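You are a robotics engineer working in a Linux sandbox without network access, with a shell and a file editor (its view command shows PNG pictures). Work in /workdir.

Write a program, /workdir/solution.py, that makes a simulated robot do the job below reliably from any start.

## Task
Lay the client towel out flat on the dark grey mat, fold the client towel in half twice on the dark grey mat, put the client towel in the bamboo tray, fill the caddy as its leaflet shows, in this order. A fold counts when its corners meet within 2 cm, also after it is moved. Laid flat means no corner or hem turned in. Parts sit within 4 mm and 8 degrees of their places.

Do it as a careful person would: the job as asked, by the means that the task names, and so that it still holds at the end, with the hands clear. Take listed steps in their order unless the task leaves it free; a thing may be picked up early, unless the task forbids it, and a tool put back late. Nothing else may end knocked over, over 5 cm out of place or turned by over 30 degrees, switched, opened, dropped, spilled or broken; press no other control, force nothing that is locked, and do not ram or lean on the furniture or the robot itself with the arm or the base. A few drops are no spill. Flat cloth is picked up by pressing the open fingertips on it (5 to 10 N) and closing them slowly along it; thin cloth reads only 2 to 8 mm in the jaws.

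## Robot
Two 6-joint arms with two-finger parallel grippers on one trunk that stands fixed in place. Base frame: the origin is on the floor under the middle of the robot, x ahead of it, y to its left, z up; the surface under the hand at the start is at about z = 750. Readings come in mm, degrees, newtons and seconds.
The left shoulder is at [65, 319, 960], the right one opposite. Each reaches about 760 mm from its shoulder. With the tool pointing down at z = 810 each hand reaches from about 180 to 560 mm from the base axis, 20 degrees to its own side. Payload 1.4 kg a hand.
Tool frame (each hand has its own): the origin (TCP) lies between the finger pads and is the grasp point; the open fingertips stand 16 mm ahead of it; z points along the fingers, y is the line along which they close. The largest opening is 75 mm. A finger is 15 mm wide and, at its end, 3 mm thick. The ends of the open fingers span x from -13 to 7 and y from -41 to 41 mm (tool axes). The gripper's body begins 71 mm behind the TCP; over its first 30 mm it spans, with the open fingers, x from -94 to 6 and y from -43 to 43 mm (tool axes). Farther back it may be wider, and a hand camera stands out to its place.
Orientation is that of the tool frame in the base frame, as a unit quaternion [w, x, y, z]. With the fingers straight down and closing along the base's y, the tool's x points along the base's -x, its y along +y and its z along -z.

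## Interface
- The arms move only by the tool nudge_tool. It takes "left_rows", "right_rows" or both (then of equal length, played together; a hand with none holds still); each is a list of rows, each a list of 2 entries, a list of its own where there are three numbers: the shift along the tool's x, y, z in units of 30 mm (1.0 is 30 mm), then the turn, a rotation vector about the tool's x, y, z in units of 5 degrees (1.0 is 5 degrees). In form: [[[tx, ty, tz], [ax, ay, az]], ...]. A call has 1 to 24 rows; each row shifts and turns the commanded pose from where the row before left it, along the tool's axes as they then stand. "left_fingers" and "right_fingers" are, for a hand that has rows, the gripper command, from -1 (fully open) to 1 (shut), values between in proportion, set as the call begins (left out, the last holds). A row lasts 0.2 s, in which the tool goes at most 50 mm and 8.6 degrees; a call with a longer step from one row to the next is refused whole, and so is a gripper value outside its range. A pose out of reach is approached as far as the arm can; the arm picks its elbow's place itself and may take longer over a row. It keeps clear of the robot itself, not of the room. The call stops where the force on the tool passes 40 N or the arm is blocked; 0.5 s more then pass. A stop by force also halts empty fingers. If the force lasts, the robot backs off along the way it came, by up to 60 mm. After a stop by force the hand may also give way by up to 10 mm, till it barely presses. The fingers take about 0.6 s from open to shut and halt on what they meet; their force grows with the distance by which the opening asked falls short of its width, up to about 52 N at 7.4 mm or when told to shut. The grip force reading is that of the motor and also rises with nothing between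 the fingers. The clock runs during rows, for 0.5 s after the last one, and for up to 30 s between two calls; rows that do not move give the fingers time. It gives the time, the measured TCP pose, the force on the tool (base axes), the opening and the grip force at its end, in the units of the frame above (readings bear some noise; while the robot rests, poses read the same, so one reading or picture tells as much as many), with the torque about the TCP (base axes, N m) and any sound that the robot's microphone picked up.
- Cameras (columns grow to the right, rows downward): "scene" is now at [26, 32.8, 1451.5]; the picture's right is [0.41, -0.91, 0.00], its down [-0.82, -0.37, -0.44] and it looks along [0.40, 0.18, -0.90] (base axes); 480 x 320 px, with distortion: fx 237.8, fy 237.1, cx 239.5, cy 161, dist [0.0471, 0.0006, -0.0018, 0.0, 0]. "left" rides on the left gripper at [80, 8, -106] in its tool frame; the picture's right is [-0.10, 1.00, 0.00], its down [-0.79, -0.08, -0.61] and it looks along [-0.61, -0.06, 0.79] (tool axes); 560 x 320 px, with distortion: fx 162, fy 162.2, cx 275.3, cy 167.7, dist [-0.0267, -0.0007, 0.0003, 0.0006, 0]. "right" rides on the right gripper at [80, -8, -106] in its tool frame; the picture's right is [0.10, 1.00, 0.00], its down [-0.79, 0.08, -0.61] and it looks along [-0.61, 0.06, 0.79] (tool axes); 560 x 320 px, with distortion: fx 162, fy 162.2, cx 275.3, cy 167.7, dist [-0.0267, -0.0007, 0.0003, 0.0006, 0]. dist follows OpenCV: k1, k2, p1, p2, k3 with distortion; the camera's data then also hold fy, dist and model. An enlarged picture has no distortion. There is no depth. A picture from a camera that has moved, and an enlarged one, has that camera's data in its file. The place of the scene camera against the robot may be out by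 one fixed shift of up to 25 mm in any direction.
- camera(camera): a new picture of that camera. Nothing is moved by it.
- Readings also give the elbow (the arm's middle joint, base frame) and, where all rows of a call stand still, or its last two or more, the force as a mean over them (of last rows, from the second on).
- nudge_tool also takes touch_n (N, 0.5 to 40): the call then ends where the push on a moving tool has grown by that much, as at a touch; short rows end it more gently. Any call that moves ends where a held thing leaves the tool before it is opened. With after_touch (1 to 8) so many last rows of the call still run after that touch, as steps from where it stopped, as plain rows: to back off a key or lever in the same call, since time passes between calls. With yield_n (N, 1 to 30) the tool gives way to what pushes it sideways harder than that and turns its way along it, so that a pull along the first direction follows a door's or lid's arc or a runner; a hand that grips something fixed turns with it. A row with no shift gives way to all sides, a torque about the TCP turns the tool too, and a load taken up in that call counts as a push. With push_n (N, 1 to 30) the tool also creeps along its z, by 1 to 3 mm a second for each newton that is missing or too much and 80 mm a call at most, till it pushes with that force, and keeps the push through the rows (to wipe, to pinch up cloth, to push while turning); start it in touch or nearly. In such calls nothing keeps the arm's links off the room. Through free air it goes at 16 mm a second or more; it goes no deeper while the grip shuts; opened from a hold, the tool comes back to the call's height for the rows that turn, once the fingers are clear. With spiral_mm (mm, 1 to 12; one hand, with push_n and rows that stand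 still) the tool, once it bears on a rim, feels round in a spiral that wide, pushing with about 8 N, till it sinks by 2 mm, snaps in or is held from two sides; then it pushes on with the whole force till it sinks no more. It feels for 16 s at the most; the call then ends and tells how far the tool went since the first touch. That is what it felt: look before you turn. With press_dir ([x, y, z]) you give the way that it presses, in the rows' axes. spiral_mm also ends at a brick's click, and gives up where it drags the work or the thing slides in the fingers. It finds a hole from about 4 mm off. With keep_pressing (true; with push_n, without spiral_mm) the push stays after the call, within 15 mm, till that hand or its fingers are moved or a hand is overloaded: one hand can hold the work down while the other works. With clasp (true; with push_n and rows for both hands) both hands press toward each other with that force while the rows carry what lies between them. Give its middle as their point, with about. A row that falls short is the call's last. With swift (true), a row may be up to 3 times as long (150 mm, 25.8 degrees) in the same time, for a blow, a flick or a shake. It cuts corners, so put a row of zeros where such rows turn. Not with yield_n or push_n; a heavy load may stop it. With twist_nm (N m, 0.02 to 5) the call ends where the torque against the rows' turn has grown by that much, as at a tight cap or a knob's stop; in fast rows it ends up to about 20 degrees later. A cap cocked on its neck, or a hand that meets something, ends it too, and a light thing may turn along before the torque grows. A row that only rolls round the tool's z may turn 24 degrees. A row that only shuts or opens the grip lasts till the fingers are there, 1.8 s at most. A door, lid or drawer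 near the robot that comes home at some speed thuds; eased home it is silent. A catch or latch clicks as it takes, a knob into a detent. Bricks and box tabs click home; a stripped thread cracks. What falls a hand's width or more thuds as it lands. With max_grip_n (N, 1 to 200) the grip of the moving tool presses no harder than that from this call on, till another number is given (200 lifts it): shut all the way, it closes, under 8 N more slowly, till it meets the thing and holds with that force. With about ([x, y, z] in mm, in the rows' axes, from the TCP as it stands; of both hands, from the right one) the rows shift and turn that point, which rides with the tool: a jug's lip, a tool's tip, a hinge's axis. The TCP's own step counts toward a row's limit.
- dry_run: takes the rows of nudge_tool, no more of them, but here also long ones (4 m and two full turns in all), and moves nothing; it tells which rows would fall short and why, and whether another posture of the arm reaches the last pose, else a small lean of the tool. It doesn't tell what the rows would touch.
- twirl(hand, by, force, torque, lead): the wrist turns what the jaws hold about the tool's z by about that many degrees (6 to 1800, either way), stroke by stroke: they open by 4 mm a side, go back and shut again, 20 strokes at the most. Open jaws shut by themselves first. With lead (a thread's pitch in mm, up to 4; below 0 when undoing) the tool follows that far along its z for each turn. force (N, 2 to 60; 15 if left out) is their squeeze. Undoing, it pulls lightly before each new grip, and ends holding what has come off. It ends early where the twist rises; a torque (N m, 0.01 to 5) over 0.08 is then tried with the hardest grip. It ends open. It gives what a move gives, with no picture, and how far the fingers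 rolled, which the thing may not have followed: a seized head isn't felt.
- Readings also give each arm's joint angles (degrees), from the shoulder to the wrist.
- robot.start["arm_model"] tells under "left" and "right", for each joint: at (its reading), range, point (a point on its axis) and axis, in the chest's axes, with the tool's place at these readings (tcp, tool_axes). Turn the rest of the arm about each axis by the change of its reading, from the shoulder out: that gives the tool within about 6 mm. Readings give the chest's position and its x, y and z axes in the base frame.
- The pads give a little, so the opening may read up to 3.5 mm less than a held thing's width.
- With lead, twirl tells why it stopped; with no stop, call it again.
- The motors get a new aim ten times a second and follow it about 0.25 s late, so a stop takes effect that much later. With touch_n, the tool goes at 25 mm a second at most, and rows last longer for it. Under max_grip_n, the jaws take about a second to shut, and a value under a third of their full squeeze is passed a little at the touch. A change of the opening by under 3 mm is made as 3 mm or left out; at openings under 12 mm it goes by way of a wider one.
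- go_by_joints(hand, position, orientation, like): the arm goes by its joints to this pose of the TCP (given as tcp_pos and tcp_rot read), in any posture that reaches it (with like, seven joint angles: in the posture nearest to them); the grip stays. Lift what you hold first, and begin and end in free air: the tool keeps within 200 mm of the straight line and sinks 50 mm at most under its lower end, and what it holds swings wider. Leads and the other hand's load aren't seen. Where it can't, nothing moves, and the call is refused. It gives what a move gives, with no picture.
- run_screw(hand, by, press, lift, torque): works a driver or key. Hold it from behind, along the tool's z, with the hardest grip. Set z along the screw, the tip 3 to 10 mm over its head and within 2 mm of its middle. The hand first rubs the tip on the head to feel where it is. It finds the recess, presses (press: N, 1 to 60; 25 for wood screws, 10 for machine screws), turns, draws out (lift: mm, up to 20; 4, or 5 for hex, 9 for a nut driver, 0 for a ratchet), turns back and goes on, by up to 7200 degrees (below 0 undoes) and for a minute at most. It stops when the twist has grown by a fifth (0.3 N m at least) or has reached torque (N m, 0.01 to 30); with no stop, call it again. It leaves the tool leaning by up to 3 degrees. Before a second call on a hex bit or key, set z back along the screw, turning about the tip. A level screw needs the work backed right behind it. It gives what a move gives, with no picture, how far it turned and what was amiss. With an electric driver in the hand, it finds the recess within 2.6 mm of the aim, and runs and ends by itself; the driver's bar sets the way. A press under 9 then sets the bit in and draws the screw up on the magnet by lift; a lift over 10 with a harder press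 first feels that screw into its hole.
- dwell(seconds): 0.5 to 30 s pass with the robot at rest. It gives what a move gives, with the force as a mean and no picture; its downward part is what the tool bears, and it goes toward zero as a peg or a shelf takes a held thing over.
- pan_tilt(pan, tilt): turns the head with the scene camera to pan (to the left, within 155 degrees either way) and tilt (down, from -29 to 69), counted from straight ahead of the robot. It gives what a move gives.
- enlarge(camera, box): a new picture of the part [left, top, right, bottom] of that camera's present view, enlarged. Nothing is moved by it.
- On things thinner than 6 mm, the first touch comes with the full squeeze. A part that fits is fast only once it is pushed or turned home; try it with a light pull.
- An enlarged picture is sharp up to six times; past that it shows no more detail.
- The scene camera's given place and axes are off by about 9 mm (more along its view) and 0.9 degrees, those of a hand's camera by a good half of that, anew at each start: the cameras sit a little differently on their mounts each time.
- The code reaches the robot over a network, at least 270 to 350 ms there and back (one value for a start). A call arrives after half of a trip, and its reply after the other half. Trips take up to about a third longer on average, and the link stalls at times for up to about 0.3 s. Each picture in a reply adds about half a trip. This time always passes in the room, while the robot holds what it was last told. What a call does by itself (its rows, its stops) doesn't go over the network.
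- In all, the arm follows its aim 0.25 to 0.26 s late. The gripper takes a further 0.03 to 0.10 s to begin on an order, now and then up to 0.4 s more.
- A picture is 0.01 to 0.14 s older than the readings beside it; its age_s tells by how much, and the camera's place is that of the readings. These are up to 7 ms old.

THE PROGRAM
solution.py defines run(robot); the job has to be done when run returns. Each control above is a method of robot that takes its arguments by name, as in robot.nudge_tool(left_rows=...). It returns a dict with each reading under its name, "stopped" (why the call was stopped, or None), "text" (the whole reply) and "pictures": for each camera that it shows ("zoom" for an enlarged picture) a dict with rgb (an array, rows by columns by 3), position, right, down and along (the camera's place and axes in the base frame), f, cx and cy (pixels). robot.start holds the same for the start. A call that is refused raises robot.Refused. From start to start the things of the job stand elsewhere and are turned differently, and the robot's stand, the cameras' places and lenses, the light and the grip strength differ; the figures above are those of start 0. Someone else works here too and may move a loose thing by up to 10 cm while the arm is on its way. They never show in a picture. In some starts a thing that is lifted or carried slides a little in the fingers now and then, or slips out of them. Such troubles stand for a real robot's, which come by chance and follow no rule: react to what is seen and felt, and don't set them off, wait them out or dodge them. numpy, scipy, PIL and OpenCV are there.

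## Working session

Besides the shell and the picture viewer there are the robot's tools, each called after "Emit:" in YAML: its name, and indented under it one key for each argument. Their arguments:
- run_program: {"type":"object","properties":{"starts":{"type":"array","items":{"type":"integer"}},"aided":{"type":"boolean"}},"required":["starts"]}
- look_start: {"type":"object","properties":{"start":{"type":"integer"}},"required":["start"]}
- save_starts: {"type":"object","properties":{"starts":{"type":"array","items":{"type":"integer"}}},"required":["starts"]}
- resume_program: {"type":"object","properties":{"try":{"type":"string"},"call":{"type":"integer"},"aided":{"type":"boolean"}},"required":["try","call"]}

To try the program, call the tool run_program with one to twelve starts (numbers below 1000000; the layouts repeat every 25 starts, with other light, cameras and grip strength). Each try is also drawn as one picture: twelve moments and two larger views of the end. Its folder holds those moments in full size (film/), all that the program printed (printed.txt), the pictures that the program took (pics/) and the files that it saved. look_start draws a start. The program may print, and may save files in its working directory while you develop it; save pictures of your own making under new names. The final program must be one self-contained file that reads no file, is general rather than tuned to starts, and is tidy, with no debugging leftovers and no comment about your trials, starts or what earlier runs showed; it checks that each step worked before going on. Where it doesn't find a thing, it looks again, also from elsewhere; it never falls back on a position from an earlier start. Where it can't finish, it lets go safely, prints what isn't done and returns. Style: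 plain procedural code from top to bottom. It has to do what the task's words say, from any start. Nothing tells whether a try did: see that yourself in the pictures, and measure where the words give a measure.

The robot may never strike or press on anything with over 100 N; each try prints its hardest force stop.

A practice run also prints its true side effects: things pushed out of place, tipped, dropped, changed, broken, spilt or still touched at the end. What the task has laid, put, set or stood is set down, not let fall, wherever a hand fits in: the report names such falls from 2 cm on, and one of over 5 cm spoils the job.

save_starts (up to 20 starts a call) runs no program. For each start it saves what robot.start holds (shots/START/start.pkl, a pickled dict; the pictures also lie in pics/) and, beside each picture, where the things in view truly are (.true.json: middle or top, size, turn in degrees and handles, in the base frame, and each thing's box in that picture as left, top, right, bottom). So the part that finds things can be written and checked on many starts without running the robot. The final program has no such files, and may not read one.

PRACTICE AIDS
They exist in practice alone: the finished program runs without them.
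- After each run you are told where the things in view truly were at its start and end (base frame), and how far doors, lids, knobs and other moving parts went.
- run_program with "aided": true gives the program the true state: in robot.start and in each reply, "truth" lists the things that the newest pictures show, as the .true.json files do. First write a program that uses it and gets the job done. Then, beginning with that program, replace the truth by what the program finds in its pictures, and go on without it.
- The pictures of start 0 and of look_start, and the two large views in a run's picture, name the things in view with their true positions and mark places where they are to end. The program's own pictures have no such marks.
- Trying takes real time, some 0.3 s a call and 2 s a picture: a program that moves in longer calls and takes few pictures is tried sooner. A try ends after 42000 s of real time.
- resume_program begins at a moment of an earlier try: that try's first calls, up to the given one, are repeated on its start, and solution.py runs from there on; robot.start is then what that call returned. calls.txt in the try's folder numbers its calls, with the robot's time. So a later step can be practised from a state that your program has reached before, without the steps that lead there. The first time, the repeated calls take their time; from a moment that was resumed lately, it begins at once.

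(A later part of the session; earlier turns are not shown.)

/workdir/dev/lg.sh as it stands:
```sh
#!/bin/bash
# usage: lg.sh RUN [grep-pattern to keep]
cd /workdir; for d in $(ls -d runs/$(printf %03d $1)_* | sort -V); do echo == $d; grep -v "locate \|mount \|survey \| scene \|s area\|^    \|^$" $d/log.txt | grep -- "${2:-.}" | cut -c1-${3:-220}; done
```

```bash
cd /workdir && cat src/p2_vision.py
```

```text
# ---------------------------------------------------------------- pictures

def given_pose(picture):
    U, _, V = np.linalg.svd(np.c_[picture["right"], picture["down"], picture["along"]])
    return pose(picture["position"], U @ V)


def prepare(camera, picture):
    """Add the camera's pose in the world and the colours relative to the table top to a picture."""
    view = dict(picture, camera=camera)
    if camera == "scene":
        view["pose"] = S["scene_fix"] @ given_pose(picture)
    else:
        view["reading"] = given_pose(picture) @ np.linalg.inv(S["given_mount"][camera])
        view["pose"] = to_world(camera, view["reading"]) @ S["mount"][camera]
    view["image"] = cv2.GaussianBlur(picture["rgb"].astype(np.float32), (0, 0), 0.8)
    if camera not in S["white"]:
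        x, y = np.meshgrid(np.arange(250, 750, 8), np.arange(-350, 350, 8))
        colours = sample(view["image"], project(view, at_height(np.c_[x.ravel(), y.ravel()], TABLE_Z)))
        colours = colours[colours.min(1) > 0.7 * colours.max(1)]
        level = colours.sum(1) / np.percentile(colours.sum(1), 93)
        S["white"][camera] = np.median(colours[level > 0.75], 0)
        if S["white"][camera].max() > 240:  # overexposed: go by the mat
            S["white"][camera] = np.median(colours[(level > 0.35) & (level < 0.75)], 0) / [.505, .53, .568]
    view["image"] /= S["white"][camera]
    view["bare"] = view["image"].copy()
    if camera != "scene":
        view["image"][gripper_mask(view)] = np.nan
    return view


def gripper_mask(view):
    """The pixels of a hand's picture that its own gripper covers."""
    half = opening(view["camera"]) / 2
    parts = [[[x, y, z] for x, z in ((10, -69), (10, -110), (-94, -69), (-94, -170)) for y in (-46, 46)]]
    for sign in (1, -1):
        parts += [[[x, sign * (half + y), z] for z, back, thick in FINGER[k:k + 2] for x in (7.5, back) for y in (-1.5, thick + 1.5)]
                  for k in range(len(FINGER) - 1)]
    mask = np.zeros(view["rgb"].shape[:2], np.uint8)
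    for part in parts:
        cv2.fillConvexPoly(mask, cv2.convexHull(project(view, part, S["mount"][view["camera"]]).astype(np.int32)), 1)
    return cv2.dilate(mask, np.ones((3, 3), np.uint8)) > 0


def project(view, points, camera_pose=None):
    T = view["pose"] if camera_pose is None else camera_pose
    local = (np.asarray(points, float) - T[:3, 3]) @ T[:3, :3]
    flat = local[..., :2] / np.maximum(local[..., 2:], 1.0)
    if view.get("dist") is not None:
        k1, k2, p1, p2 = view["dist"][:4]
        x, y = np.clip(flat[..., 0], -3, 3), np.clip(flat[..., 1], -3, 3)
        r2 = np.minimum(x * x + y * y, 7.0)
        skew = np.stack([2 * p1 * x * y + p2 * (r2 + 2 * x * x), p1 * (r2 + 2 * y * y) + 2 * p2 * x * y], -1)
        flat = flat * (1 + k1 * r2 + k2 * r2 * r2)[..., None] + skew
    return flat * [view["f"], view.get("fy", view["f"])] + [view["cx"], view["cy"]]


def rays(view, pixels):
    """Directions through pixels, in the camera's own axes."""
    K = np.array([[view["f"], 0, view["cx"]], [0, view.get("fy", view["f"]), view["cy"]], [0, 0, 1]])
    dist = np.zeros(5) if view.get("dist") is None else np.asarray(view["dist"], float)
    flat = cv2.undistortPoints(np.asarray(pixels, float).reshape(-1, 1, 2), K, dist)
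    return at_height(flat.reshape(np.shape(pixels)), 1)


def on_plane(view, pixels, z):
    eye, ways = view["pose"][:3, 3], rays(view, pixels) @ view["pose"][:3, :3].T
    return eye + ways * (z - eye[2]) / ways[..., 2:]


def sample(image, pixels):
    """The image's values at the pixels; NaN outside of it."""
    grid = np.clip(pixels, -9999, 9999).astype(np.float32).reshape(len(pixels), -1, 2)
    values = cv2.remap(np.asarray(image, np.float32), grid, None, cv2.INTER_LINEAR, borderValue=(np.nan,) * 4)
    return values.reshape(np.shape(pixels)[:-1] + np.shape(image)[2:])


def hue_saturation_value(colours):
    flat = np.nan_to_num(np.asarray(colours, np.float32)).reshape(-1, 1, 3)
    return np.moveaxis(cv2.cvtColor(flat, cv2.COLOR_RGB2HSV).reshape(np.shape(colours)), -1, 0)


def has_colour(colours, name):
    hue, spread, saturations, values = COLOURS[name]
    h, s, v = hue_saturation_value(colours)
    return (abs(wrap(h - hue)) <= spread) & (s >= saturations[0]) & (s <= saturations[1]) & (v > values[0]) & (v < values[1])


def shows(view, colours, name):
    """Like has_colour, but allows for the caddy's top being burnt out in a bright picture."""
    if name != "caddy":
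        return has_colour(colours, name)
    burnt = np.nan_to_num(colours[..., 0]) * S["white"][view["camera"]][0] > 247
    return has_colour(colours, name) | has_colour(colours, "pale pink") | burnt


COLOURS = {  # hue, its spread, range of saturation, range of brightness
    "mat": (0, 180, (0, .3), (.22, .72)),
    "table": (0, 180, (0, .13), (.68, 9)),
    "caddy": (335, 28, (.1, .42), (.85, 9)),
    "pale pink": (315, 50, (.055, .42), (1.03, 9)),
    "pink": (340, 35, (.08, .55), (.15, 9)),
    "tray": (33, 16, (.3, .9), (.25, 9)),
    "towel": (168, 22, (.22, 1), (.1, 9)),
    "board": (48, 30, (.05, .25), (.65, 9)),
    "white": (0, 180, (0, .15), (.55, 9)),
    "grey": (0, 180, (0, .2), (.18, 9)),
    "red": (355, 14, (.5, 1), (.15, 9)),
    "black": (0, 180, (0, .45), (0, .33)),
    "dark": (0, 180, (0, .45), (0, .43)),
    "blue": (215, 16, (.35, 1), (.15, 9)),
    "amber": (38, 13, (.48, 1), (.2, 9)),
    "copper": (18, 14, (.25, .7), (.2, 9)),
    "purple": (283, 24, (.22, .75), (.15, 9)),
}


def biggest_patch(mask):
    count, labels, stats, _ = cv2.connectedComponentsWithStats(mask.astype(np.uint8))
    return labels == 1 + np.argmax(stats[1:, cv2.CC_STAT_AREA]) if count > 1 else labels > 0


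def rectangle_rim(size, spacing, inset):
    """Points along the sides of a rectangle, with their outward normals."""
    points, normals = [], []
    for axis in (0, 1):
        for sign in (1, -1):
            for t in np.arange(inset - size[1 - axis] / 2, size[1 - axis] / 2 - inset + 1e-6, spacing):
                normals.append(sign * np.eye(3)[axis])
                points.append(normals[-1] * size[axis] / 2 + t * np.eye(3)[1 - axis])
    return np.array(points), np.array(normals)


def rim_of(name):
    """The edges of a flat thing in its own frame, with outward normals, and the height at which they lie."""
    if name == "mat":
        return rectangle_rim(MAT_SIZE, 7, 10) + (TABLE_Z,)
    if name == "tray":
        return rectangle_rim(TRAY_SIZE, 7, 15) + (TRAY_Z,)
    if name == "board":
        return rectangle_rim(BOARD_SIZE, 7, 5) + (BOARD_Z,)
    points, normals = rectangle_rim(CADDY_SIZE, 6, 5)
    ring = at_height(direction(np.arange(0, 360, 15)).T, 0)
    holes = at_height(HOLES, 0)[:, None] + HOLE_RADIUS * ring
    return np.vstack([points, *holes]), np.vstack([normals] + [-ring] * len(HOLES)), CADDY_Z


RIMS = {name: rim_of(name) for name in ("mat", "tray", "caddy", "board")}


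def search_flat(view, name, yaws, cell, band):
    """Search the table for a flat thing by its outline. Gives (x, y, yaw) and the share of the outline that fits."""
    points, normals, z = RIMS[name]
    xs, ys = np.arange(140, 680, cell), np.arange(-560, 900, cell)
    ground = at_height(np.stack(np.meshgrid(xs, ys, indexing="ij"), -1), z)
    colours = sample(view["image"], project(view, ground))
    mask = shows(view, colours, name).astype(np.float32)
    if name == "board":  # the caddy may cover it, and the floor beyond the table's edge has much the same colour
        mask[has_colour(colours, "pink") | has_colour(colours, "pale pink")] = 0.5
        mask[xs < S["mat"][0] - 215] = -0.5
    mask = cv2.GaussianBlur(mask, (0, 0), 0.5 * band / cell)
    half = int((length(points).max() + band) / cell) + 2
    best = (None, -1.0)
    for yaw in yaws:
        kernel = np.zeros((2 * half + 1, 2 * half + 1), np.float32)
        for inset in (band, -band, 40)[:2 + (name == "board")]:
            cells = np.round((points - inset * normals) @ turn([0, 0, yaw]).T / cell).astype(int) + half
            np.add.at(kernel, (cells[:, 0], cells[:, 1]), np.sign(inset) / len(points))
        score = cv2.filter2D(mask, -1, kernel, borderType=cv2.BORDER_REPLICATE)
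        i, j = np.unravel_index(np.argmax(score), score.shape)
        if score[i, j] > best[1]:
            best = np.array([xs[i], ys[j], yaw], float), score[i, j]
    return best


def frame_of(name, place):
    """A flat thing's place is (x, y, yaw), a part's place is its pose."""
    return flat_pose(place, RIMS[name][2]) if name in RIMS else place


def find_edges(view, camera_pose, name, place, reach):
    """Look across a thing's expected edges for the real ones: points in its own frame, their pixels and normals."""
    T = frame_of(name, place)
    eye = apply(np.linalg.inv(T), camera_pose[:3, 3])
    points, normals = RIMS[name][:2] if name in RIMS else silhouette(name, eye)
    tangents = np.cross(UP if name in RIMS else unit(eye - points), normals)
    pixels, ahead, outside = (project(view, apply(T, p), camera_pose) for p in (points, points + tangents, points + normals))
    across = unit((ahead - pixels)[:, ::-1] * [1, -1])
    across *= np.sign(np.sum(across * (outside - pixels), 1))[:, None]
    steps = np.arange(-reach - 3, reach + 3.1, 0.5)
    colours = sample(view["image"], pixels[:, None] + across[:, None] * steps[:, None])
    inner, outer = colours[:, :-12], colours[:, 12:]
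    fits = np.isfinite((inner + outer)[..., 0])
    if name in RIMS:
        fits &= shows(view, inner, name)
    elif name not in ("base coat", "top coat"):
        fits &= ~has_colour(outer, PARTS[name][2])
    if name == "mat":
        fits &= has_colour(outer, "table")
        if view["camera"] != "scene":  # the side next to the board is too easily mixed up with the board's edge
            fits &= (normals @ T[:3, :3].T @ unit(at_height(S["caddy"] - place, 0)) < 0.7)[:, None]
    wall_shows = (np.sum(normals * (eye - points), 1) > 0)[:, None]
    if name in ("tray", "board"):
        fits &= ~wall_shows & ~has_colour(outer, name)
    if name == "caddy":
        fits &= ~wall_shows | has_colour(outer, "pink")
    slope = np.nan_to_num(length(colours[:, 7:-5] - colours[:, 5:-7]))
    rows, peak = np.arange(len(points)), np.clip(np.argmax(slope * fits, 1), 2, slope.shape[1] - 3)
    before, top, after = slope[rows, peak - 2], slope[rows, peak], slope[rows, peak + 2]
    found = fits[rows, peak] & (top > (0.015 if name in ("base coat", "board") else 0.05)) & (top >= before) & (top >= after)
    along = steps[6:-6][peak] + 0.5 * (before - after) / np.minimum(before - 2 * top + after, -1e-6)
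    return points[found], (pixels + across * along[:, None])[found], across[found]


def fit_edges(views, setting, covariance, reaches):
    """Find the change that lays things' edges on those in pictures taken from one place.

    setting(change) gives the camera's pose and the things' places. Returns the change, the linear equations
    that the pictures set for it (weights, values) and the number of edge points that fit, for each thing."""
    spread = np.linalg.cholesky(covariance)
    state = np.zeros(len(spread))

    def misfits(state, edges):
        camera_pose, places = setting(spread @ state)
        return [np.sum((project(view, apply(frame_of(name, places[name]), points), camera_pose) - pixels) * across, 1)
                for view, name, (points, pixels, across) in edges]

    for reach in reaches:
        camera_pose, places = setting(spread @ state)
        edges = [(view, name, find_edges(view, camera_pose, name, places[name], reach)) for view in views for name in places]
        for tolerance in np.array([.6, .4, .25, .15]) * reach:
            errors = np.concatenate(misfits(state, edges))
            slopes = np.array([np.concatenate(misfits(state + step, edges)) - errors
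                               for step in np.eye(len(state)) * 1e-3]).T * 1e3
            trust = 1 / (1 + (errors / tolerance) ** 2) / max(1.5, 0.5 * reach)
            weights, values = slopes * trust[:, None], (slopes @ state - errors) * trust
            state = np.linalg.solve(weights.T @ weights + np.eye(len(state)), weights.T @ values)
    counts = dict.fromkeys(places, 0)
    for (_, name, _), errors in zip(edges, misfits(state, edges)):
        counts[name] += int(np.sum(abs(errors) < 0.8))
    Q, R = np.linalg.qr(weights)
    return spread @ state, (R @ np.linalg.inv(spread), Q.T @ values), counts


def match_regions(view, mean, covariance):
    """Roughly find the arm's error: the table's regions must fall on pixels of their own colour."""
    hand, spread = view["camera"], np.linalg.cholesky(covariance)
    masks = {name: shows(view, view["image"], name) for name in S["regions"]}
    known = np.any(list(masks.values()), 0)
    gaps = {name: cv2.distanceTransform((known & ~mask).astype(np.uint8), cv2.DIST_L2, 5) for name, mask in masks.items()}

    def misfit(state):
        camera_pose = offset(view["reading"], mean + spread @ state) @ S["mount"][hand]
        return np.concatenate([state] + [np.nan_to_num(sample(gaps[name], project(view, points, camera_pose)))
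                                         for name, points in S["regions"].items()])

    state = np.zeros(6)
    for tolerance in np.geomspace(25, 2, 30):
        errors = misfit(state)
        slopes = np.array([np.clip(misfit(state + step) - misfit(state - step), -4, 4) for step in np.eye(6) * 0.05]).T * 10
        trust = 1 / (1 + (errors / tolerance) ** 2)
        state -= np.linalg.lstsq(slopes * trust[:, None], errors * trust, rcond=None)[0]
    return spread @ state


def fit_hand(view):
    """Fit the arm's error to the flat things in a hand's picture: the number of edge points that fit, the error, its equations."""
    hand, reading = view["camera"], view["reading"]
    mean, covariance = expected_error(hand, reading)
    places, fits = {name: S[name] for name in RIMS if name in S["regions"]}, []
    starts = [(mean, (7, 5, 4, 3))]
    if np.trace(covariance[:3, :3]) > 200:
        rough = mean + match_regions(view, mean, covariance)
        starts += [(rough, (7, 5, 4, 3)), (rough, (14, 11, 8, 6, 4, 3))]
    for start, reaches in starts:
        change, (weights, values), counts = fit_edges(
            [view], lambda change: (offset(reading, start + change) @ S["mount"][hand], places), 4 * covariance, reaches)
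        surprise = (start + change - mean) @ np.linalg.solve(covariance, start + change - mean)
        fits.append((sum(counts.values()) * (surprise < 40), start + change, (weights, values + weights @ start)))
    note("locate", hand, mean, best_of(fits)[1] - mean, [int(fit[0]) for fit in fits], int(surprise))  # dev
    return best_of(fits)


def locate_hand(view):
    """Fix the pose of a hand's picture, and learn the arm's error from it. Gives the number of edge points that fit."""
    count, error, equations = fit_hand(view)
    if count >= 30:
        learn_error(view["camera"], view["reading"], *equations)
        view["pose"] = offset(view["reading"], error) @ S["mount"][view["camera"]]
    return count


def best_of(matches):
    return max(matches, key=lambda match: match[0], default=(0.0, None))


def fit_scene_camera(views):
    """Correct the scene camera's pose by the known shapes of the mat, the caddy and the tray."""
    def setting(change):
        return offset(views[0]["pose"], change), {"mat": S["mat"], "caddy": S["caddy"] + change[6:9], "tray": S["tray"] + change[9:]}

    doubts = np.diag([20, 20, 20, 1, 1, 1.5, 10, 10, 3, 10, 10, 3])
    change, _, counts = fit_edges(views, setting, doubts ** 2, (12, 9, 6, 4, 3, 3))
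    note("scene", change, counts)  # dev
    if counts["mat"] < 50 or counts["caddy"] < 100 or counts["tray"] < 25:
        return False
    camera_pose, places = setting(change)
    S.update(places, scene_fix=camera_pose @ np.linalg.inv(given_pose(views[0])))
    for view in views:
        view["pose"] = camera_pose
    return True


def map_regions(view):
    """Keep points of the mat, the bare table, the tray and the caddy, as the scene camera sees them."""
    S["regions"] = {}
    for name, around, size, z, spacing in (("mat", "mat", MAT_SIZE, TABLE_Z, 16), ("tray", "tray", TRAY_SIZE, TRAY_Z, 12),
                                           ("table", "mat", np.add(MAT_SIZE, 56), TABLE_Z, 8),
                                           ("caddy", "caddy", CADDY_SIZE, CADDY_Z, 6)):
        x, y = np.meshgrid(*(np.linspace(3 - side / 2, side / 2 - 3, int(side / spacing)) for side in size))
        points = apply(flat_pose(S[around], z), at_height(np.c_[x.ravel(), y.ravel()], 0))
        S["regions"][name] = points[shows(view, sample(view["image"], project(view, points)), name)]


def fit_camera_mount(view, width):
    """Find how a hand's camera sits off its given place from the two fingertips in its picture."""
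    hand = view["camera"]
    mount = S["given_mount"][hand]
    tips = np.array([[5.0, sign * (width / 2 + 1.6), 15.0] for sign in (-1, 1)])
    expected = project(view, tips, mount)
    sideways = unit(expected[1] - expected[0])
    grey = cv2.GaussianBlur(view["bare"].max(2), (0, 0), 1.0)
    found = []
    for tip, pixel in zip(tips, expected):
        seeds = project(view, [tip + [-3, y + 5 * np.sign(tip[1]), -35] for y in range(-15, 16, 3)], mount)
        seeds = np.clip(seeds, 8, np.array(grey.shape[::-1]) - 9).astype(int)
        shade, u, v = min((grey[v - 8:v + 9, u - 8:u + 9].mean(), u, v) for u, v in seeds)
        dark = (grey < 0.5 * shade + 0.24).astype(np.uint8)
        _, labels = cv2.connectedComponents(cv2.morphologyEx(dark, cv2.MORPH_OPEN, np.ones((3, 3), np.uint8)))
        finger = np.argwhere((labels == labels[v, u]) & (labels > 0))[:, ::-1]
        finger = finger[length(finger - pixel) < 0.2 * view["f"]]
        if len(finger) < 50:
            return None
        depth = finger @ [-sideways[1], sideways[0]]
        found.append(finger[depth < depth.min() + 0.014 * view["f"]].mean(0))

    def misfit(change):
        return np.r_[(project(view, tips, offset(mount, change)) - found).ravel(), change / [8, 8, 8, .4, .4, .4]]

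    fit = least_squares(misfit, np.zeros(6))
    note("mount", hand, width, fit.x, round(fit.cost, 1))  # dev
    return fit.x if fit.cost < 4 else None
```

```bash
cd /workdir && cat src/p6_sight.py; cat dev/off.py dev/sum.py dev/gl.sh; ls dev
```

```text
# ---------------------------------------------------------------- finding the caddy's parts

PARTS = {  # in the leaflet's order: shape, colour of the lower and of the upper piece, hole
    "base coat": ("bottle", "white", "white", 0),
    "cherry polish": ("bottle", "red", "red", 1),
    "top coat": ("bottle", "black", "black", 2),
    "nail prep": ("bottle", "blue", "blue", 3),
    "brush": ("brush", "copper", "purple", 6),
    "hand cream": ("tube", "white", "towel", 5),
    "oil": ("bottle", "amber", "amber", 4),
}
PROFILES = {  # heights and radii; the upper piece begins at the fifth
    "bottle": np.array([[0, 0, 2, 36, 42, 43, 77.5, 78, 78], [0, 12.8, 14.5, 14.5, 9, 9.5, 7.9, 7.4, 0]]),
    "tube": np.array([[0, 0, 1.5, 21, 22, 24, 83, 85, 85], [0, 13.2, 14.5, 14.5, 14, 14, 12.6, 11, 0]]),
    "brush": np.array([[0, 0, 2, 25, 46, 63, 67, 76, 76], [0, 12.8, 14.4, 14.5, 10.7, 15.2, 15.2, 9, 0]]),
}


def surface_of(shape):
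    """A fine mesh of a part's surface and its normals. A part's origin is the middle of its foot, z is its axis."""
    way = np.r_[0, np.cumsum(length(np.diff(PROFILES[shape]).T))]
    h, r = (np.interp(np.arange(0, way[-1], 1.1), way, values)[:, None, None] for values in PROFILES[shape])
    ring = at_height(direction(np.arange(0, 360, 6)).T, 0)
    return r * ring + h * UP, unit(np.gradient(h, axis=0) * ring - np.gradient(r, axis=0) * UP)


SURFACES = {shape: surface_of(shape) for shape in PROFILES}


def height_of(name):
    return PROFILES[PARTS[name][0]][0, -1]


def middle_of(name):
    return apply(S["parts"][name], UP * height_of(name) / 2)


def stands(name):
    return S["parts"][name][2, 2] > 0.95


def beyond_edge(name, size, xy):
    """How far places lie outside of a flat thing, negative inside."""
    return (abs(apply(np.linalg.inv(flat_pose(S[name], 0)), at_height(xy, 0))[..., :2]) - np.divide(size, 2)).max(-1)


def ground_under(xy):
    if beyond_edge("caddy", CADDY_SIZE, xy) < 0:
        return CADDY_Z
    return BOARD_Z if beyond_edge("board", BOARD_SIZE, xy) < 7 else TABLE_Z


def resting_pose(name, xy, tilt=0.0, yaw=0.0, ground=None):
    """A part with its middle over xy and its foot on the ground, tilted towards the heading yaw."""
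    R = turn([0, 0, yaw]) @ turn([0, tilt, 0])
    z = (ground_under(xy) if ground is None else ground) + 14.5 * np.sin(np.radians(tilt))
    return pose(at_height(xy[:2] - R[:2, 2] * height_of(name) / 2, z), R)


def silhouette(name, eye):
    """Points round a part's outline as seen from an eye, and their normals, all in the part's frame."""
    shape = PARTS[name][0]
    points, normals = SURFACES[shape]
    sight = unit(points - eye)
    facing = np.sum(normals * sight, -1)
    found = np.zeros(facing.shape, bool)
    for axis, step in ((0, 1), (0, -1), (1, 1), (1, -1)):
        beside = np.roll(facing, step, axis)
        found |= (facing * beside < 0) & (abs(facing) < abs(beside))
    found[[0, -1]] = False
    points, normals, sight = points[found], unit(normals - facing[..., None] * sight)[found], sight[found]
    ray = points[:, None] + np.arange(-40, 41, 4)[:, None] * sight[:, None]
    depth = np.interp(ray[..., 2], *PROFILES[shape][:, 1:-1], left=0, right=0) - length(ray[..., :2])
    free = (np.minimum(depth, np.minimum(ray[..., 2], height_of(name) - ray[..., 2])) < 0.4).all(1)
    return points[free], normals[free]


def part_cues(view, name, slack, shaded=False):
    """Maps of a picture: where the part's two colours show, and where edges run near by, for eight directions."""
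    shade = np.log(cv2.GaussianBlur(view["bare"], (0, 0), 0.9) + 0.1)
    dx, dy = (cv2.Sobel(shade, -1, *order) / 8 for order in ((1, 0), (0, 1)))
    xx, xy, yy = ((a * b).sum(-1) for a, b in ((dx, dx), (dx, dy), (dy, dy)))
    kernel = cv2.getStructuringElement(cv2.MORPH_ELLIPSE, (2 * max(1, round(slack)) + 1,) * 2)
    edges = []
    for c, s in direction(np.arange(8) * 22.5).T:
        across = c * c * xx + 2 * c * s * xy + s * s * yy
        beside = np.minimum(*(np.roll(across, (round(k * s), round(k * c)), (0, 1)) for k in (4, -4)))
        higher = np.maximum(*(np.roll(across, (round(k * s), round(k * c)), (0, 1)) for k in (2, -2))) > across
        edges.append(cv2.dilate((~higher * across / (xx + yy + beside + 0.005 ** 2)).astype(np.float32) ** 3, kernel))
    looser = {"white": "grey"} if shaded else {"black": "dark"} if np.percentile(view["bare"], 35) > 0.75 else {}
    return [has_colour(view["image"], looser.get(colour, colour)).astype(np.float32) for colour in PARTS[name][1:3]], np.array(edges)


def pixels_per_mm(view, point):
    return view["f"] / max(20, (point - view["pose"][:3, 3]) @ view["pose"][:3, 2])


def match_part(view, cues, name, T, shifts, above=-1):
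    """How well a part above some height, at the pose T moved by each of the shifts, explains a picture (0 to 1)."""
    def pick(image, points, *layer):
        pixels = (project(view, apply(T, points)) + 0.5 + moves).astype(int)
        inside = np.clip(pixels, 0, np.array(image.shape[:-3:-1]) - 1)
        return image[(*layer, inside[..., 1], inside[..., 0])] * (inside == pixels).all(-1)

    colours, edges = cues
    middle = apply(T, UP * height_of(name) / 2)
    moves = (project(view, middle + shifts) - project(view, middle))[:, None]
    points, normals = silhouette(name, apply(np.linalg.inv(T), view["pose"][:3, 3]))
    points, normals = points[points[:, 2] > above][::3], normals[points[:, 2] > above][::3]
    if len(points) < 10:
        return np.zeros(len(shifts))
    angles = heading((project(view, apply(T, points + normals)) - project(view, apply(T, points))).T)
    outline = pick(edges, points, np.round(angles / 22.5).astype(int) % 8).mean(1)
    high = points[:, 2] > PROFILES[PARTS[name][0]][0, 4]
    lower, upper = (pick(colour, (points - 4 * normals)[piece]).sum(1) / max(piece.sum(), 1)
                    for colour, piece in zip(colours, (~high, high)))
    outside = pick(colours[1], points + 5 * normals).mean(1) * (name != "base coat")
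    sideways = length(np.cross(T[:3, 2], unit(middle - view["pose"][:3, 3]))) if S["held"] is None else 1
    return outline * np.minimum(upper + 0.2, 1) * np.minimum(lower + 0.6, 1) * (1 - 0.6 * outside) * min(sideways + 0.45, 1)


def fit_part(view, name, T):
    """Refine the pose of a part that rests on the ground. Gives the score and the pose."""
    middle = apply(T, UP * height_of(name) / 2)
    tilt, yaw, scale = np.degrees(np.arccos(min(1, T[2, 2]))), heading(T[:3, 2]), pixels_per_mm(view, middle)
    sight = middle - view["pose"][:3, 3]
    for ground in (CADDY_Z, BOARD_Z, TABLE_Z)[int(tilt < 85):]:
        place = middle + sight / sight[2] * (resting_pose(name, middle, tilt, yaw, ground)[2, 3] - T[2, 3])
        if ground_under(place) == ground:
            break
    middle = place

    def setting(change):
        return view["pose"], {name: resting_pose(name, middle[:2] + change[:2], tilt + change[2], yaw + change[3], ground)}

    doubts = [5, 5, 1e-3, 1e-3] if tilt < 10 else [5, 5, 1 if tilt > 85 else 12, 8]
    change = fit_edges([view], setting, np.diag(doubts) ** 2, [max(3, round(mm * scale)) for mm in (3.5, 2.5, 1.5, 1)])[0]
    T = setting(change)[1][name]
    return match_part(view, part_cues(view, name, 0.6 * scale), name, T, np.zeros((1, 3)))[0] * likelihood(tilt), T


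def likelihood(tilt):
    return 1.0 if tilt < 10 else 0.88 if tilt > 85 else 0.78


def search_part(view, name, places):
    """Try a part standing, leaning and lying at each of the places, which are 3 mm apart. Gives scores and poses."""
    scale = pixels_per_mm(view, at_height(places.mean(0), 775))
    cues = part_cues(view, name, 1.8 * scale)
    near = sample(cv2.GaussianBlur(cues[0][1], (0, 0), 14 * scale), project(view, at_height(places, 780)))
    places, found = places[near > 0.03], [(0.0, None)]
    blocks = places // (0.08 * view["f"] / scale + 10)
    for block in np.unique(blocks, axis=0):
        group = places[np.all(blocks == block, 1)]
        shifts = at_height(group - group.mean(0), 0)
        for tilt, yaws in ((0, [0]), (55, range(0, 360, 15)), (90, range(0, 360, 10))):
            tries = []
            for yaw in yaws:
                T = resting_pose(name, group.mean(0), tilt, yaw, TABLE_Z + 4)
                scores = match_part(view, cues, name, T, shifts) * likelihood(tilt)
                tries.append((scores.max(), shifted(T, shifts[np.argmax(scores)])))
            found.append(best_of(tries))
    found.sort(key=lambda match: -match[0])
    return [fit_part(view, name, T) for score, T in found[:5] if score > max(0.2, 0.75 * found[0][0])]


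def grid(low, high, spacing):
    return np.stack(np.meshgrid(*(np.arange(a, b, spacing, float) for a, b in zip(low, high))), -1).reshape(-1, 2)


def part_points(name, T, margin=0.0):
    points, normals = (values[::6, ::5].reshape(-1, 3) for values in SURFACES[PARTS[name][0]])
    return apply(T, points + margin * normals)


def hole_pose(name):
    return pose(apply(flat_pose(S["caddy"], HOLE_Z), at_height(HOLES[PARTS[name][3]], 0)))


def sits_in_hole(view, name):
    """Whether a part's top shows over its hole."""
    T = hole_pose(name)
    cues = part_cues(view, name, 0.8 * pixels_per_mm(view, T[:3, 3]), shaded=view["camera"] != "scene")
    score = match_part(view, cues, name, T, at_height(grid((-7, -7), (8, 8), 1), 0), above=height_of(name) - 28).max()
    note("   in hole", view["camera"], name, score)  # dev
    return score > 0.3


def doubt(name, T, pictures):
    """What speaks against a match: the part was looked for there in vain, or a white patch lacks the shading of a round thing."""
    total = 0.15 * sum(other == name and length(place - apply(T, UP * height_of(name) / 2)) < 35 for other, place in S["in_vain"])
    for view in pictures if name == "base coat" else []:
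        points, normals = silhouette(name, apply(np.linalg.inv(T), view["pose"][:3, 3]))
        levels = np.log(sample(view["bare"][..., 1], project(view, apply(T, points - 6 * normals))) + 0.1)
        total += max(0, 0.22 - np.ptp(np.percentile(np.nan_to_num(levels), [20, 80])))
    return total


def locate_part(name, areas):
    """The pose of a part that agrees best with both pictures of one of the areas, and the sum of its two scores."""
    matches, shifts = [], at_height(grid((-6, -6), (7, 7), 1.5), 0)
    for order in (1, -1):
        for places, pictures in areas:
            first, second = pictures[::order]
            found = [(score - doubt(name, T, pictures), T) for score, T in search_part(first, name, places)
                     if clearance(part_points(name, T), obstacles(["towel", "board"])) > -5]
            if found:
                cues = part_cues(second, name, 0.8 * pixels_per_mm(second, at_height(places.mean(0), 775)))
                matches += [(score + match_part(second, cues, name, T, shifts).max(), T) for score, T in found]
        note("   pairs", name, sorted([(round(s, 2), T[:2, 3].round().tolist()) for s, T in matches])[::-1][:5])  # dev
        if best_of(matches)[0] > 1.05:
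            break
    return best_of(matches)


def find_parts():
    """Find the caddy and all its parts. It takes two viewpoints to tell a standing part from one that lies along the line of sight."""
    park()
    scene, y = look("scene"), S["mat"][1]
    find_again(scene, "caddy")
    S["board"] = search_flat(scene, "board", range(-60, 61, 2), 3, 6)[0]
    close = zoom(scene, [box_around("caddy", 10) + z * UP for z in (0, 70)])
    S["parts"] = {name: hole_pose(name) for name in PARTS if sits_in_hole(close, name)}
    S["placed"] = set(S["parts"])
    if len(S["placed"]) == len(PARTS):
        return
    areas = [(grid((x, y + left), (x + 225, y + left + 250), 3), []) for x in (385, 170) for left in (-130, 110, 350)]
    for lookout, in_view in ((None, areas), (tool_pose([120, y + 450, 990], -15, 20), areas[3:]),
                             (tool_pose([330, y + 330, 1000], 0, 20), areas[:3])):
        view = scene if lookout is None else look_from(lookout)
        for places, pictures in in_view:
            pictures.append(zoom(view, [at_height(places, z) for z in (TABLE_Z - 30, TABLE_Z + 100)]))
    for name in [name for name in reversed(PARTS) if name not in S["placed"]]:
        score, T = locate_part(name, areas)
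        if score > 0.6:
            S["parts"][name] = T
            tp("found", name, T, score)  # dev


def look_from(T):
    """Take the open left hand to a pose, and a picture with its camera there."""
    travel("left", T, width=75)
    view = look("left")
    locate_hand(view)
    return view


def sight_part(name, view):
    """Update a part's pose from a picture taken near by. Returns whether it was found."""
    T, middle = S["parts"][name], middle_of(name)[:2]
    view = zoom(view, part_points(name, T, 22))
    score, T = fit_part(view, name, T)
    others = search_part(view, name, grid(middle - 24, middle + 25, 3))
    score, T = best_of([(score, T)] + [match for match in others if match[0] > score + 0.1])
    tp("sighted", name, T, score); save_part("sight", view, name, T)  # dev
    if score < (0.52 if name == "base coat" else 0.36):
        return False
    S["parts"][name] = T
    return True
import pickle,glob,sys,os,time
for f in sorted(glob.glob('/workdir/src/p*.py')): exec(compile(open(f).read(),f,'exec'))
np.set_printoptions(precision=1, suppress=True, linewidth=200)
VERB=[True]
def note(*a):
    if VERB[0]: print(*a)
def init_off(start):
    S.clear(); S.update(reply=start,sightings={h:[] for h in SIDE},error_fit={},white={},scene_fix=np.eye(4))
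    S['given_mount']={h:np.linalg.inv(read_pose(h))@given_pose(start['pictures'][h]) for h in SIDE}; S['mount']=dict(S['given_mount'])
def show(view,names=('mat','caddy','tray'),pts=None,txt=''):
    m=np.ascontiguousarray(view['rgb'][...,::-1])
    for n in names:
        P,N,z=RIMS[n]
        for u in project(view,apply(flat_pose(S[n],z),P)):
            if abs(u).max()<2000 and 0<=u[0]<m.shape[1]-1 and 0<=u[1]<m.shape[0]-1: m[int(u[1]+.5),int(u[0]+.5)]=(0,0,255)
        for u in find_edges(view,view['pose'],n,S[n],8)[1]: m[int(u[1]+.5),int(u[0]+.5)]=(0,255,0)
    if pts is not None:
        for u in pts: cv2.circle(m,(int(u[0]),int(u[1])),3,(255,0,255))
    cv2.putText(m,txt,(3,12),0,.45,(0,0,255))
    return m
def sheet(ims,cols=3,out='/workdir/my/a.png'):
    h=max(i.shape[0] for i in ims); w=max(i.shape[1] for i in ims)
    M=np.zeros(((len(ims)+cols-1)//cols*h,cols*w,3),np.uint8)
    for k,i in enumerate(ims):
        r,c=divmod(k,cols); M[r*h:r*h+i.shape[0],c*w:c*w+i.shape[1]]=i if i.ndim==3 else i[...,None]
    cv2.imwrite(out,M)
def classes(view):
    m=np.zeros(view['rgb'].shape,np.uint8)
    for n,c in dict(mat=(120,60,60),table=(200,200,200),caddy=(255,0,255),tray=(0,160,255),towel=(160,200,0)).items(): m[has_colour(view['image'],n)]=c
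    return m
if os.path.exists('/workdir/my/a.png'): os.remove('/workdir/my/a.png')
DEV=dict(truth={},calls=0)
np.set_printoptions(legacy='1.25')
def record(*a): pass
def keep(*a): pass
def save(*a): pass
def tw(*a): pass
def rdir(r):
    a,b=r.split('_'); return '/workdir/runs/%03d_start%s'%(int(a),b)
def load(r,i,state=True):
    d=pickle.load(open(rdir(r)+'/v/%d.pkl'%int(i),'rb'))
    if state:
        S.clear(); S.update(d['S'],error_fit={})
        for h in SIDE:
            if S['sightings'][h]:
                seen=S['sightings'][h]
                K=np.block([[wa@error_covariance(a,b)@wb.T for b,wb,_ in seen] for a,wa,_ in seen])
                S['error_fit'][h]=np.linalg.inv(K+np.eye(len(K))),np.concatenate([v for _,_,v in seen])
    S['reply']=d['S']['reply']; DEV['truth']=d['truth']
    return prepare(d['view']['camera'],d['view'])
def ids(r): return sorted(int(os.path.basename(f)[:-4]) for f in glob.glob(rdir(r)+'/v/*.pkl'))
def bgr(v): return np.ascontiguousarray(v['rgb'][...,::-1])
def true_frame(): return flat_pose(S['mat'], 0) @ np.linalg.inv(flat_pose(DEV['truth']['dark grey mat']['top'][:2] + [0], 0))
def true_corners(): return apply(true_frame(), DEV['truth']['client towel']['own_corners'])
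TN={'base coat':'base coat bottle','cherry polish':'cherry polish bottle','top coat':'top coat bottle','nail prep':'nail prep bottle','brush':'nail dusting brush','hand cream':'hand cream tube','oil':'small oil bottle'}
def true_mid(n): return apply(true_frame(),DEV['truth'][TN.get(n,n)]['centre'])
def draw(m,v,n,T,c=(0,255,0),k=1):
    for u in project(v,apply(T,silhouette(n,apply(np.linalg.inv(T),v['pose'][:3,3]))[0][::2]))*k+(k-1)/2:
        if 0<=u[0]<m.shape[1]-1 and 0<=u[1]<m.shape[0]-1: m[int(u[1]+.5),int(u[0]+.5)]=c
def tp(*a): pass
def save_part(*a): pass
def true_miss(): return ''
import sys,glob,re,numpy as np
for d in sorted(glob.glob('/workdir/runs/%03d_*'%int(sys.argv[1]))):
    if len(sys.argv)>2 and d.split('start')[1] not in sys.argv[2:]: continue
    L=open(d+'/log.txt').read().split('\n'); o=[]; lay=None; side=''
    for i,l in enumerate(L):
        m=re.match(r'(\d+)\|(\d+)s\s+(.*)',l)
        if not m: continue
        t=m.group(3); a=[np.array(x.split(),float) for x in re.findall(r'\[([-\d. ]+)\]',t)]
        if t.startswith('FLAT?'):
            if lay: o.append(lay+('' if lay=='D' else '%d/%d'%(a[1][0],a[1][2])+('' if 'False' not in t else '!')))
            lay='D'
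        if t.startswith('LAY'): lay=t[4].upper()
        if t.startswith('CHECKPOINT') and t.split()[1] in ('flat','home','clear'): o.append('<%s %s>'%(t.split()[1],m.group(2))); lay=None
        if t.startswith('CORNERS'):
            g=re.search(r'max ([\d.]+)',L[i+1]); o.append('%s%d'%('m' if 'left' in t else 't',float(t.split()[-1]))+('(%d)'%float(g.group(1)) if g else ''))
        if t.startswith('TROUBLE'): o.append('X')
    print(d.split('start')[1],*o)
#!/bin/bash
cd /workdir; dev/lg.sh $1 "${2:-GAPS\|TROUBLE\|Error\|SHORT\|STOP\|s   [a-z] }" ${3:-170} | sed 's/  */ /g; s/\[ /[/g; s/\. / /g; s/\.\]/]/g; s/^\([0-9]*\)|[0-9]*s /\1 /; s/GAPS //; s/\.0$//; s/-0 /0 /g'
batch1.py
build.sh
c1.py
c1b.py
c2.py
c3.py
cad0.py
cal1.py
cal2.py
cal3.py
cal4.py
cal5.py
cal6.py
cal7.py
d1.py
e1.py
e10.py
e11.py
e12.py
e2.py
e3.py
e4.py
e5.py
e6.py
e7.py
e8.py
e9.py
ed.py
f1.py
final.py
fs.py
full.py
g1.py
g2.py
geo.py
gl.sh
grid.py
hooks.py
k1.py
k2.py
k3.py
kset.py
lay.py
lg.sh
lib0.py
m.sh
mont.py
montage.py
off.py
p.sh
p5_hang.txt
p5_old.txt
p5_old2.txt
p5_old3.txt
p5_old4.txt
p5_old5.txt
params.txt
plan_all.py
r.py
r1.py
r_.py
seg.sh
sh.sh
sq.py
sum.py
sv.py
t1.py
t10.py
t11.py
t2.py
t3.py
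t4.py
t5.py
t6.py
t7.py
t8.py
t9.py
x1.py
x2.py
x3.py
x4.py
x5.py
x6.py
x7.py
x8.py
x9.py
y1.py
y2.py
y3.py
y4.py
y5.py
y6.py
```

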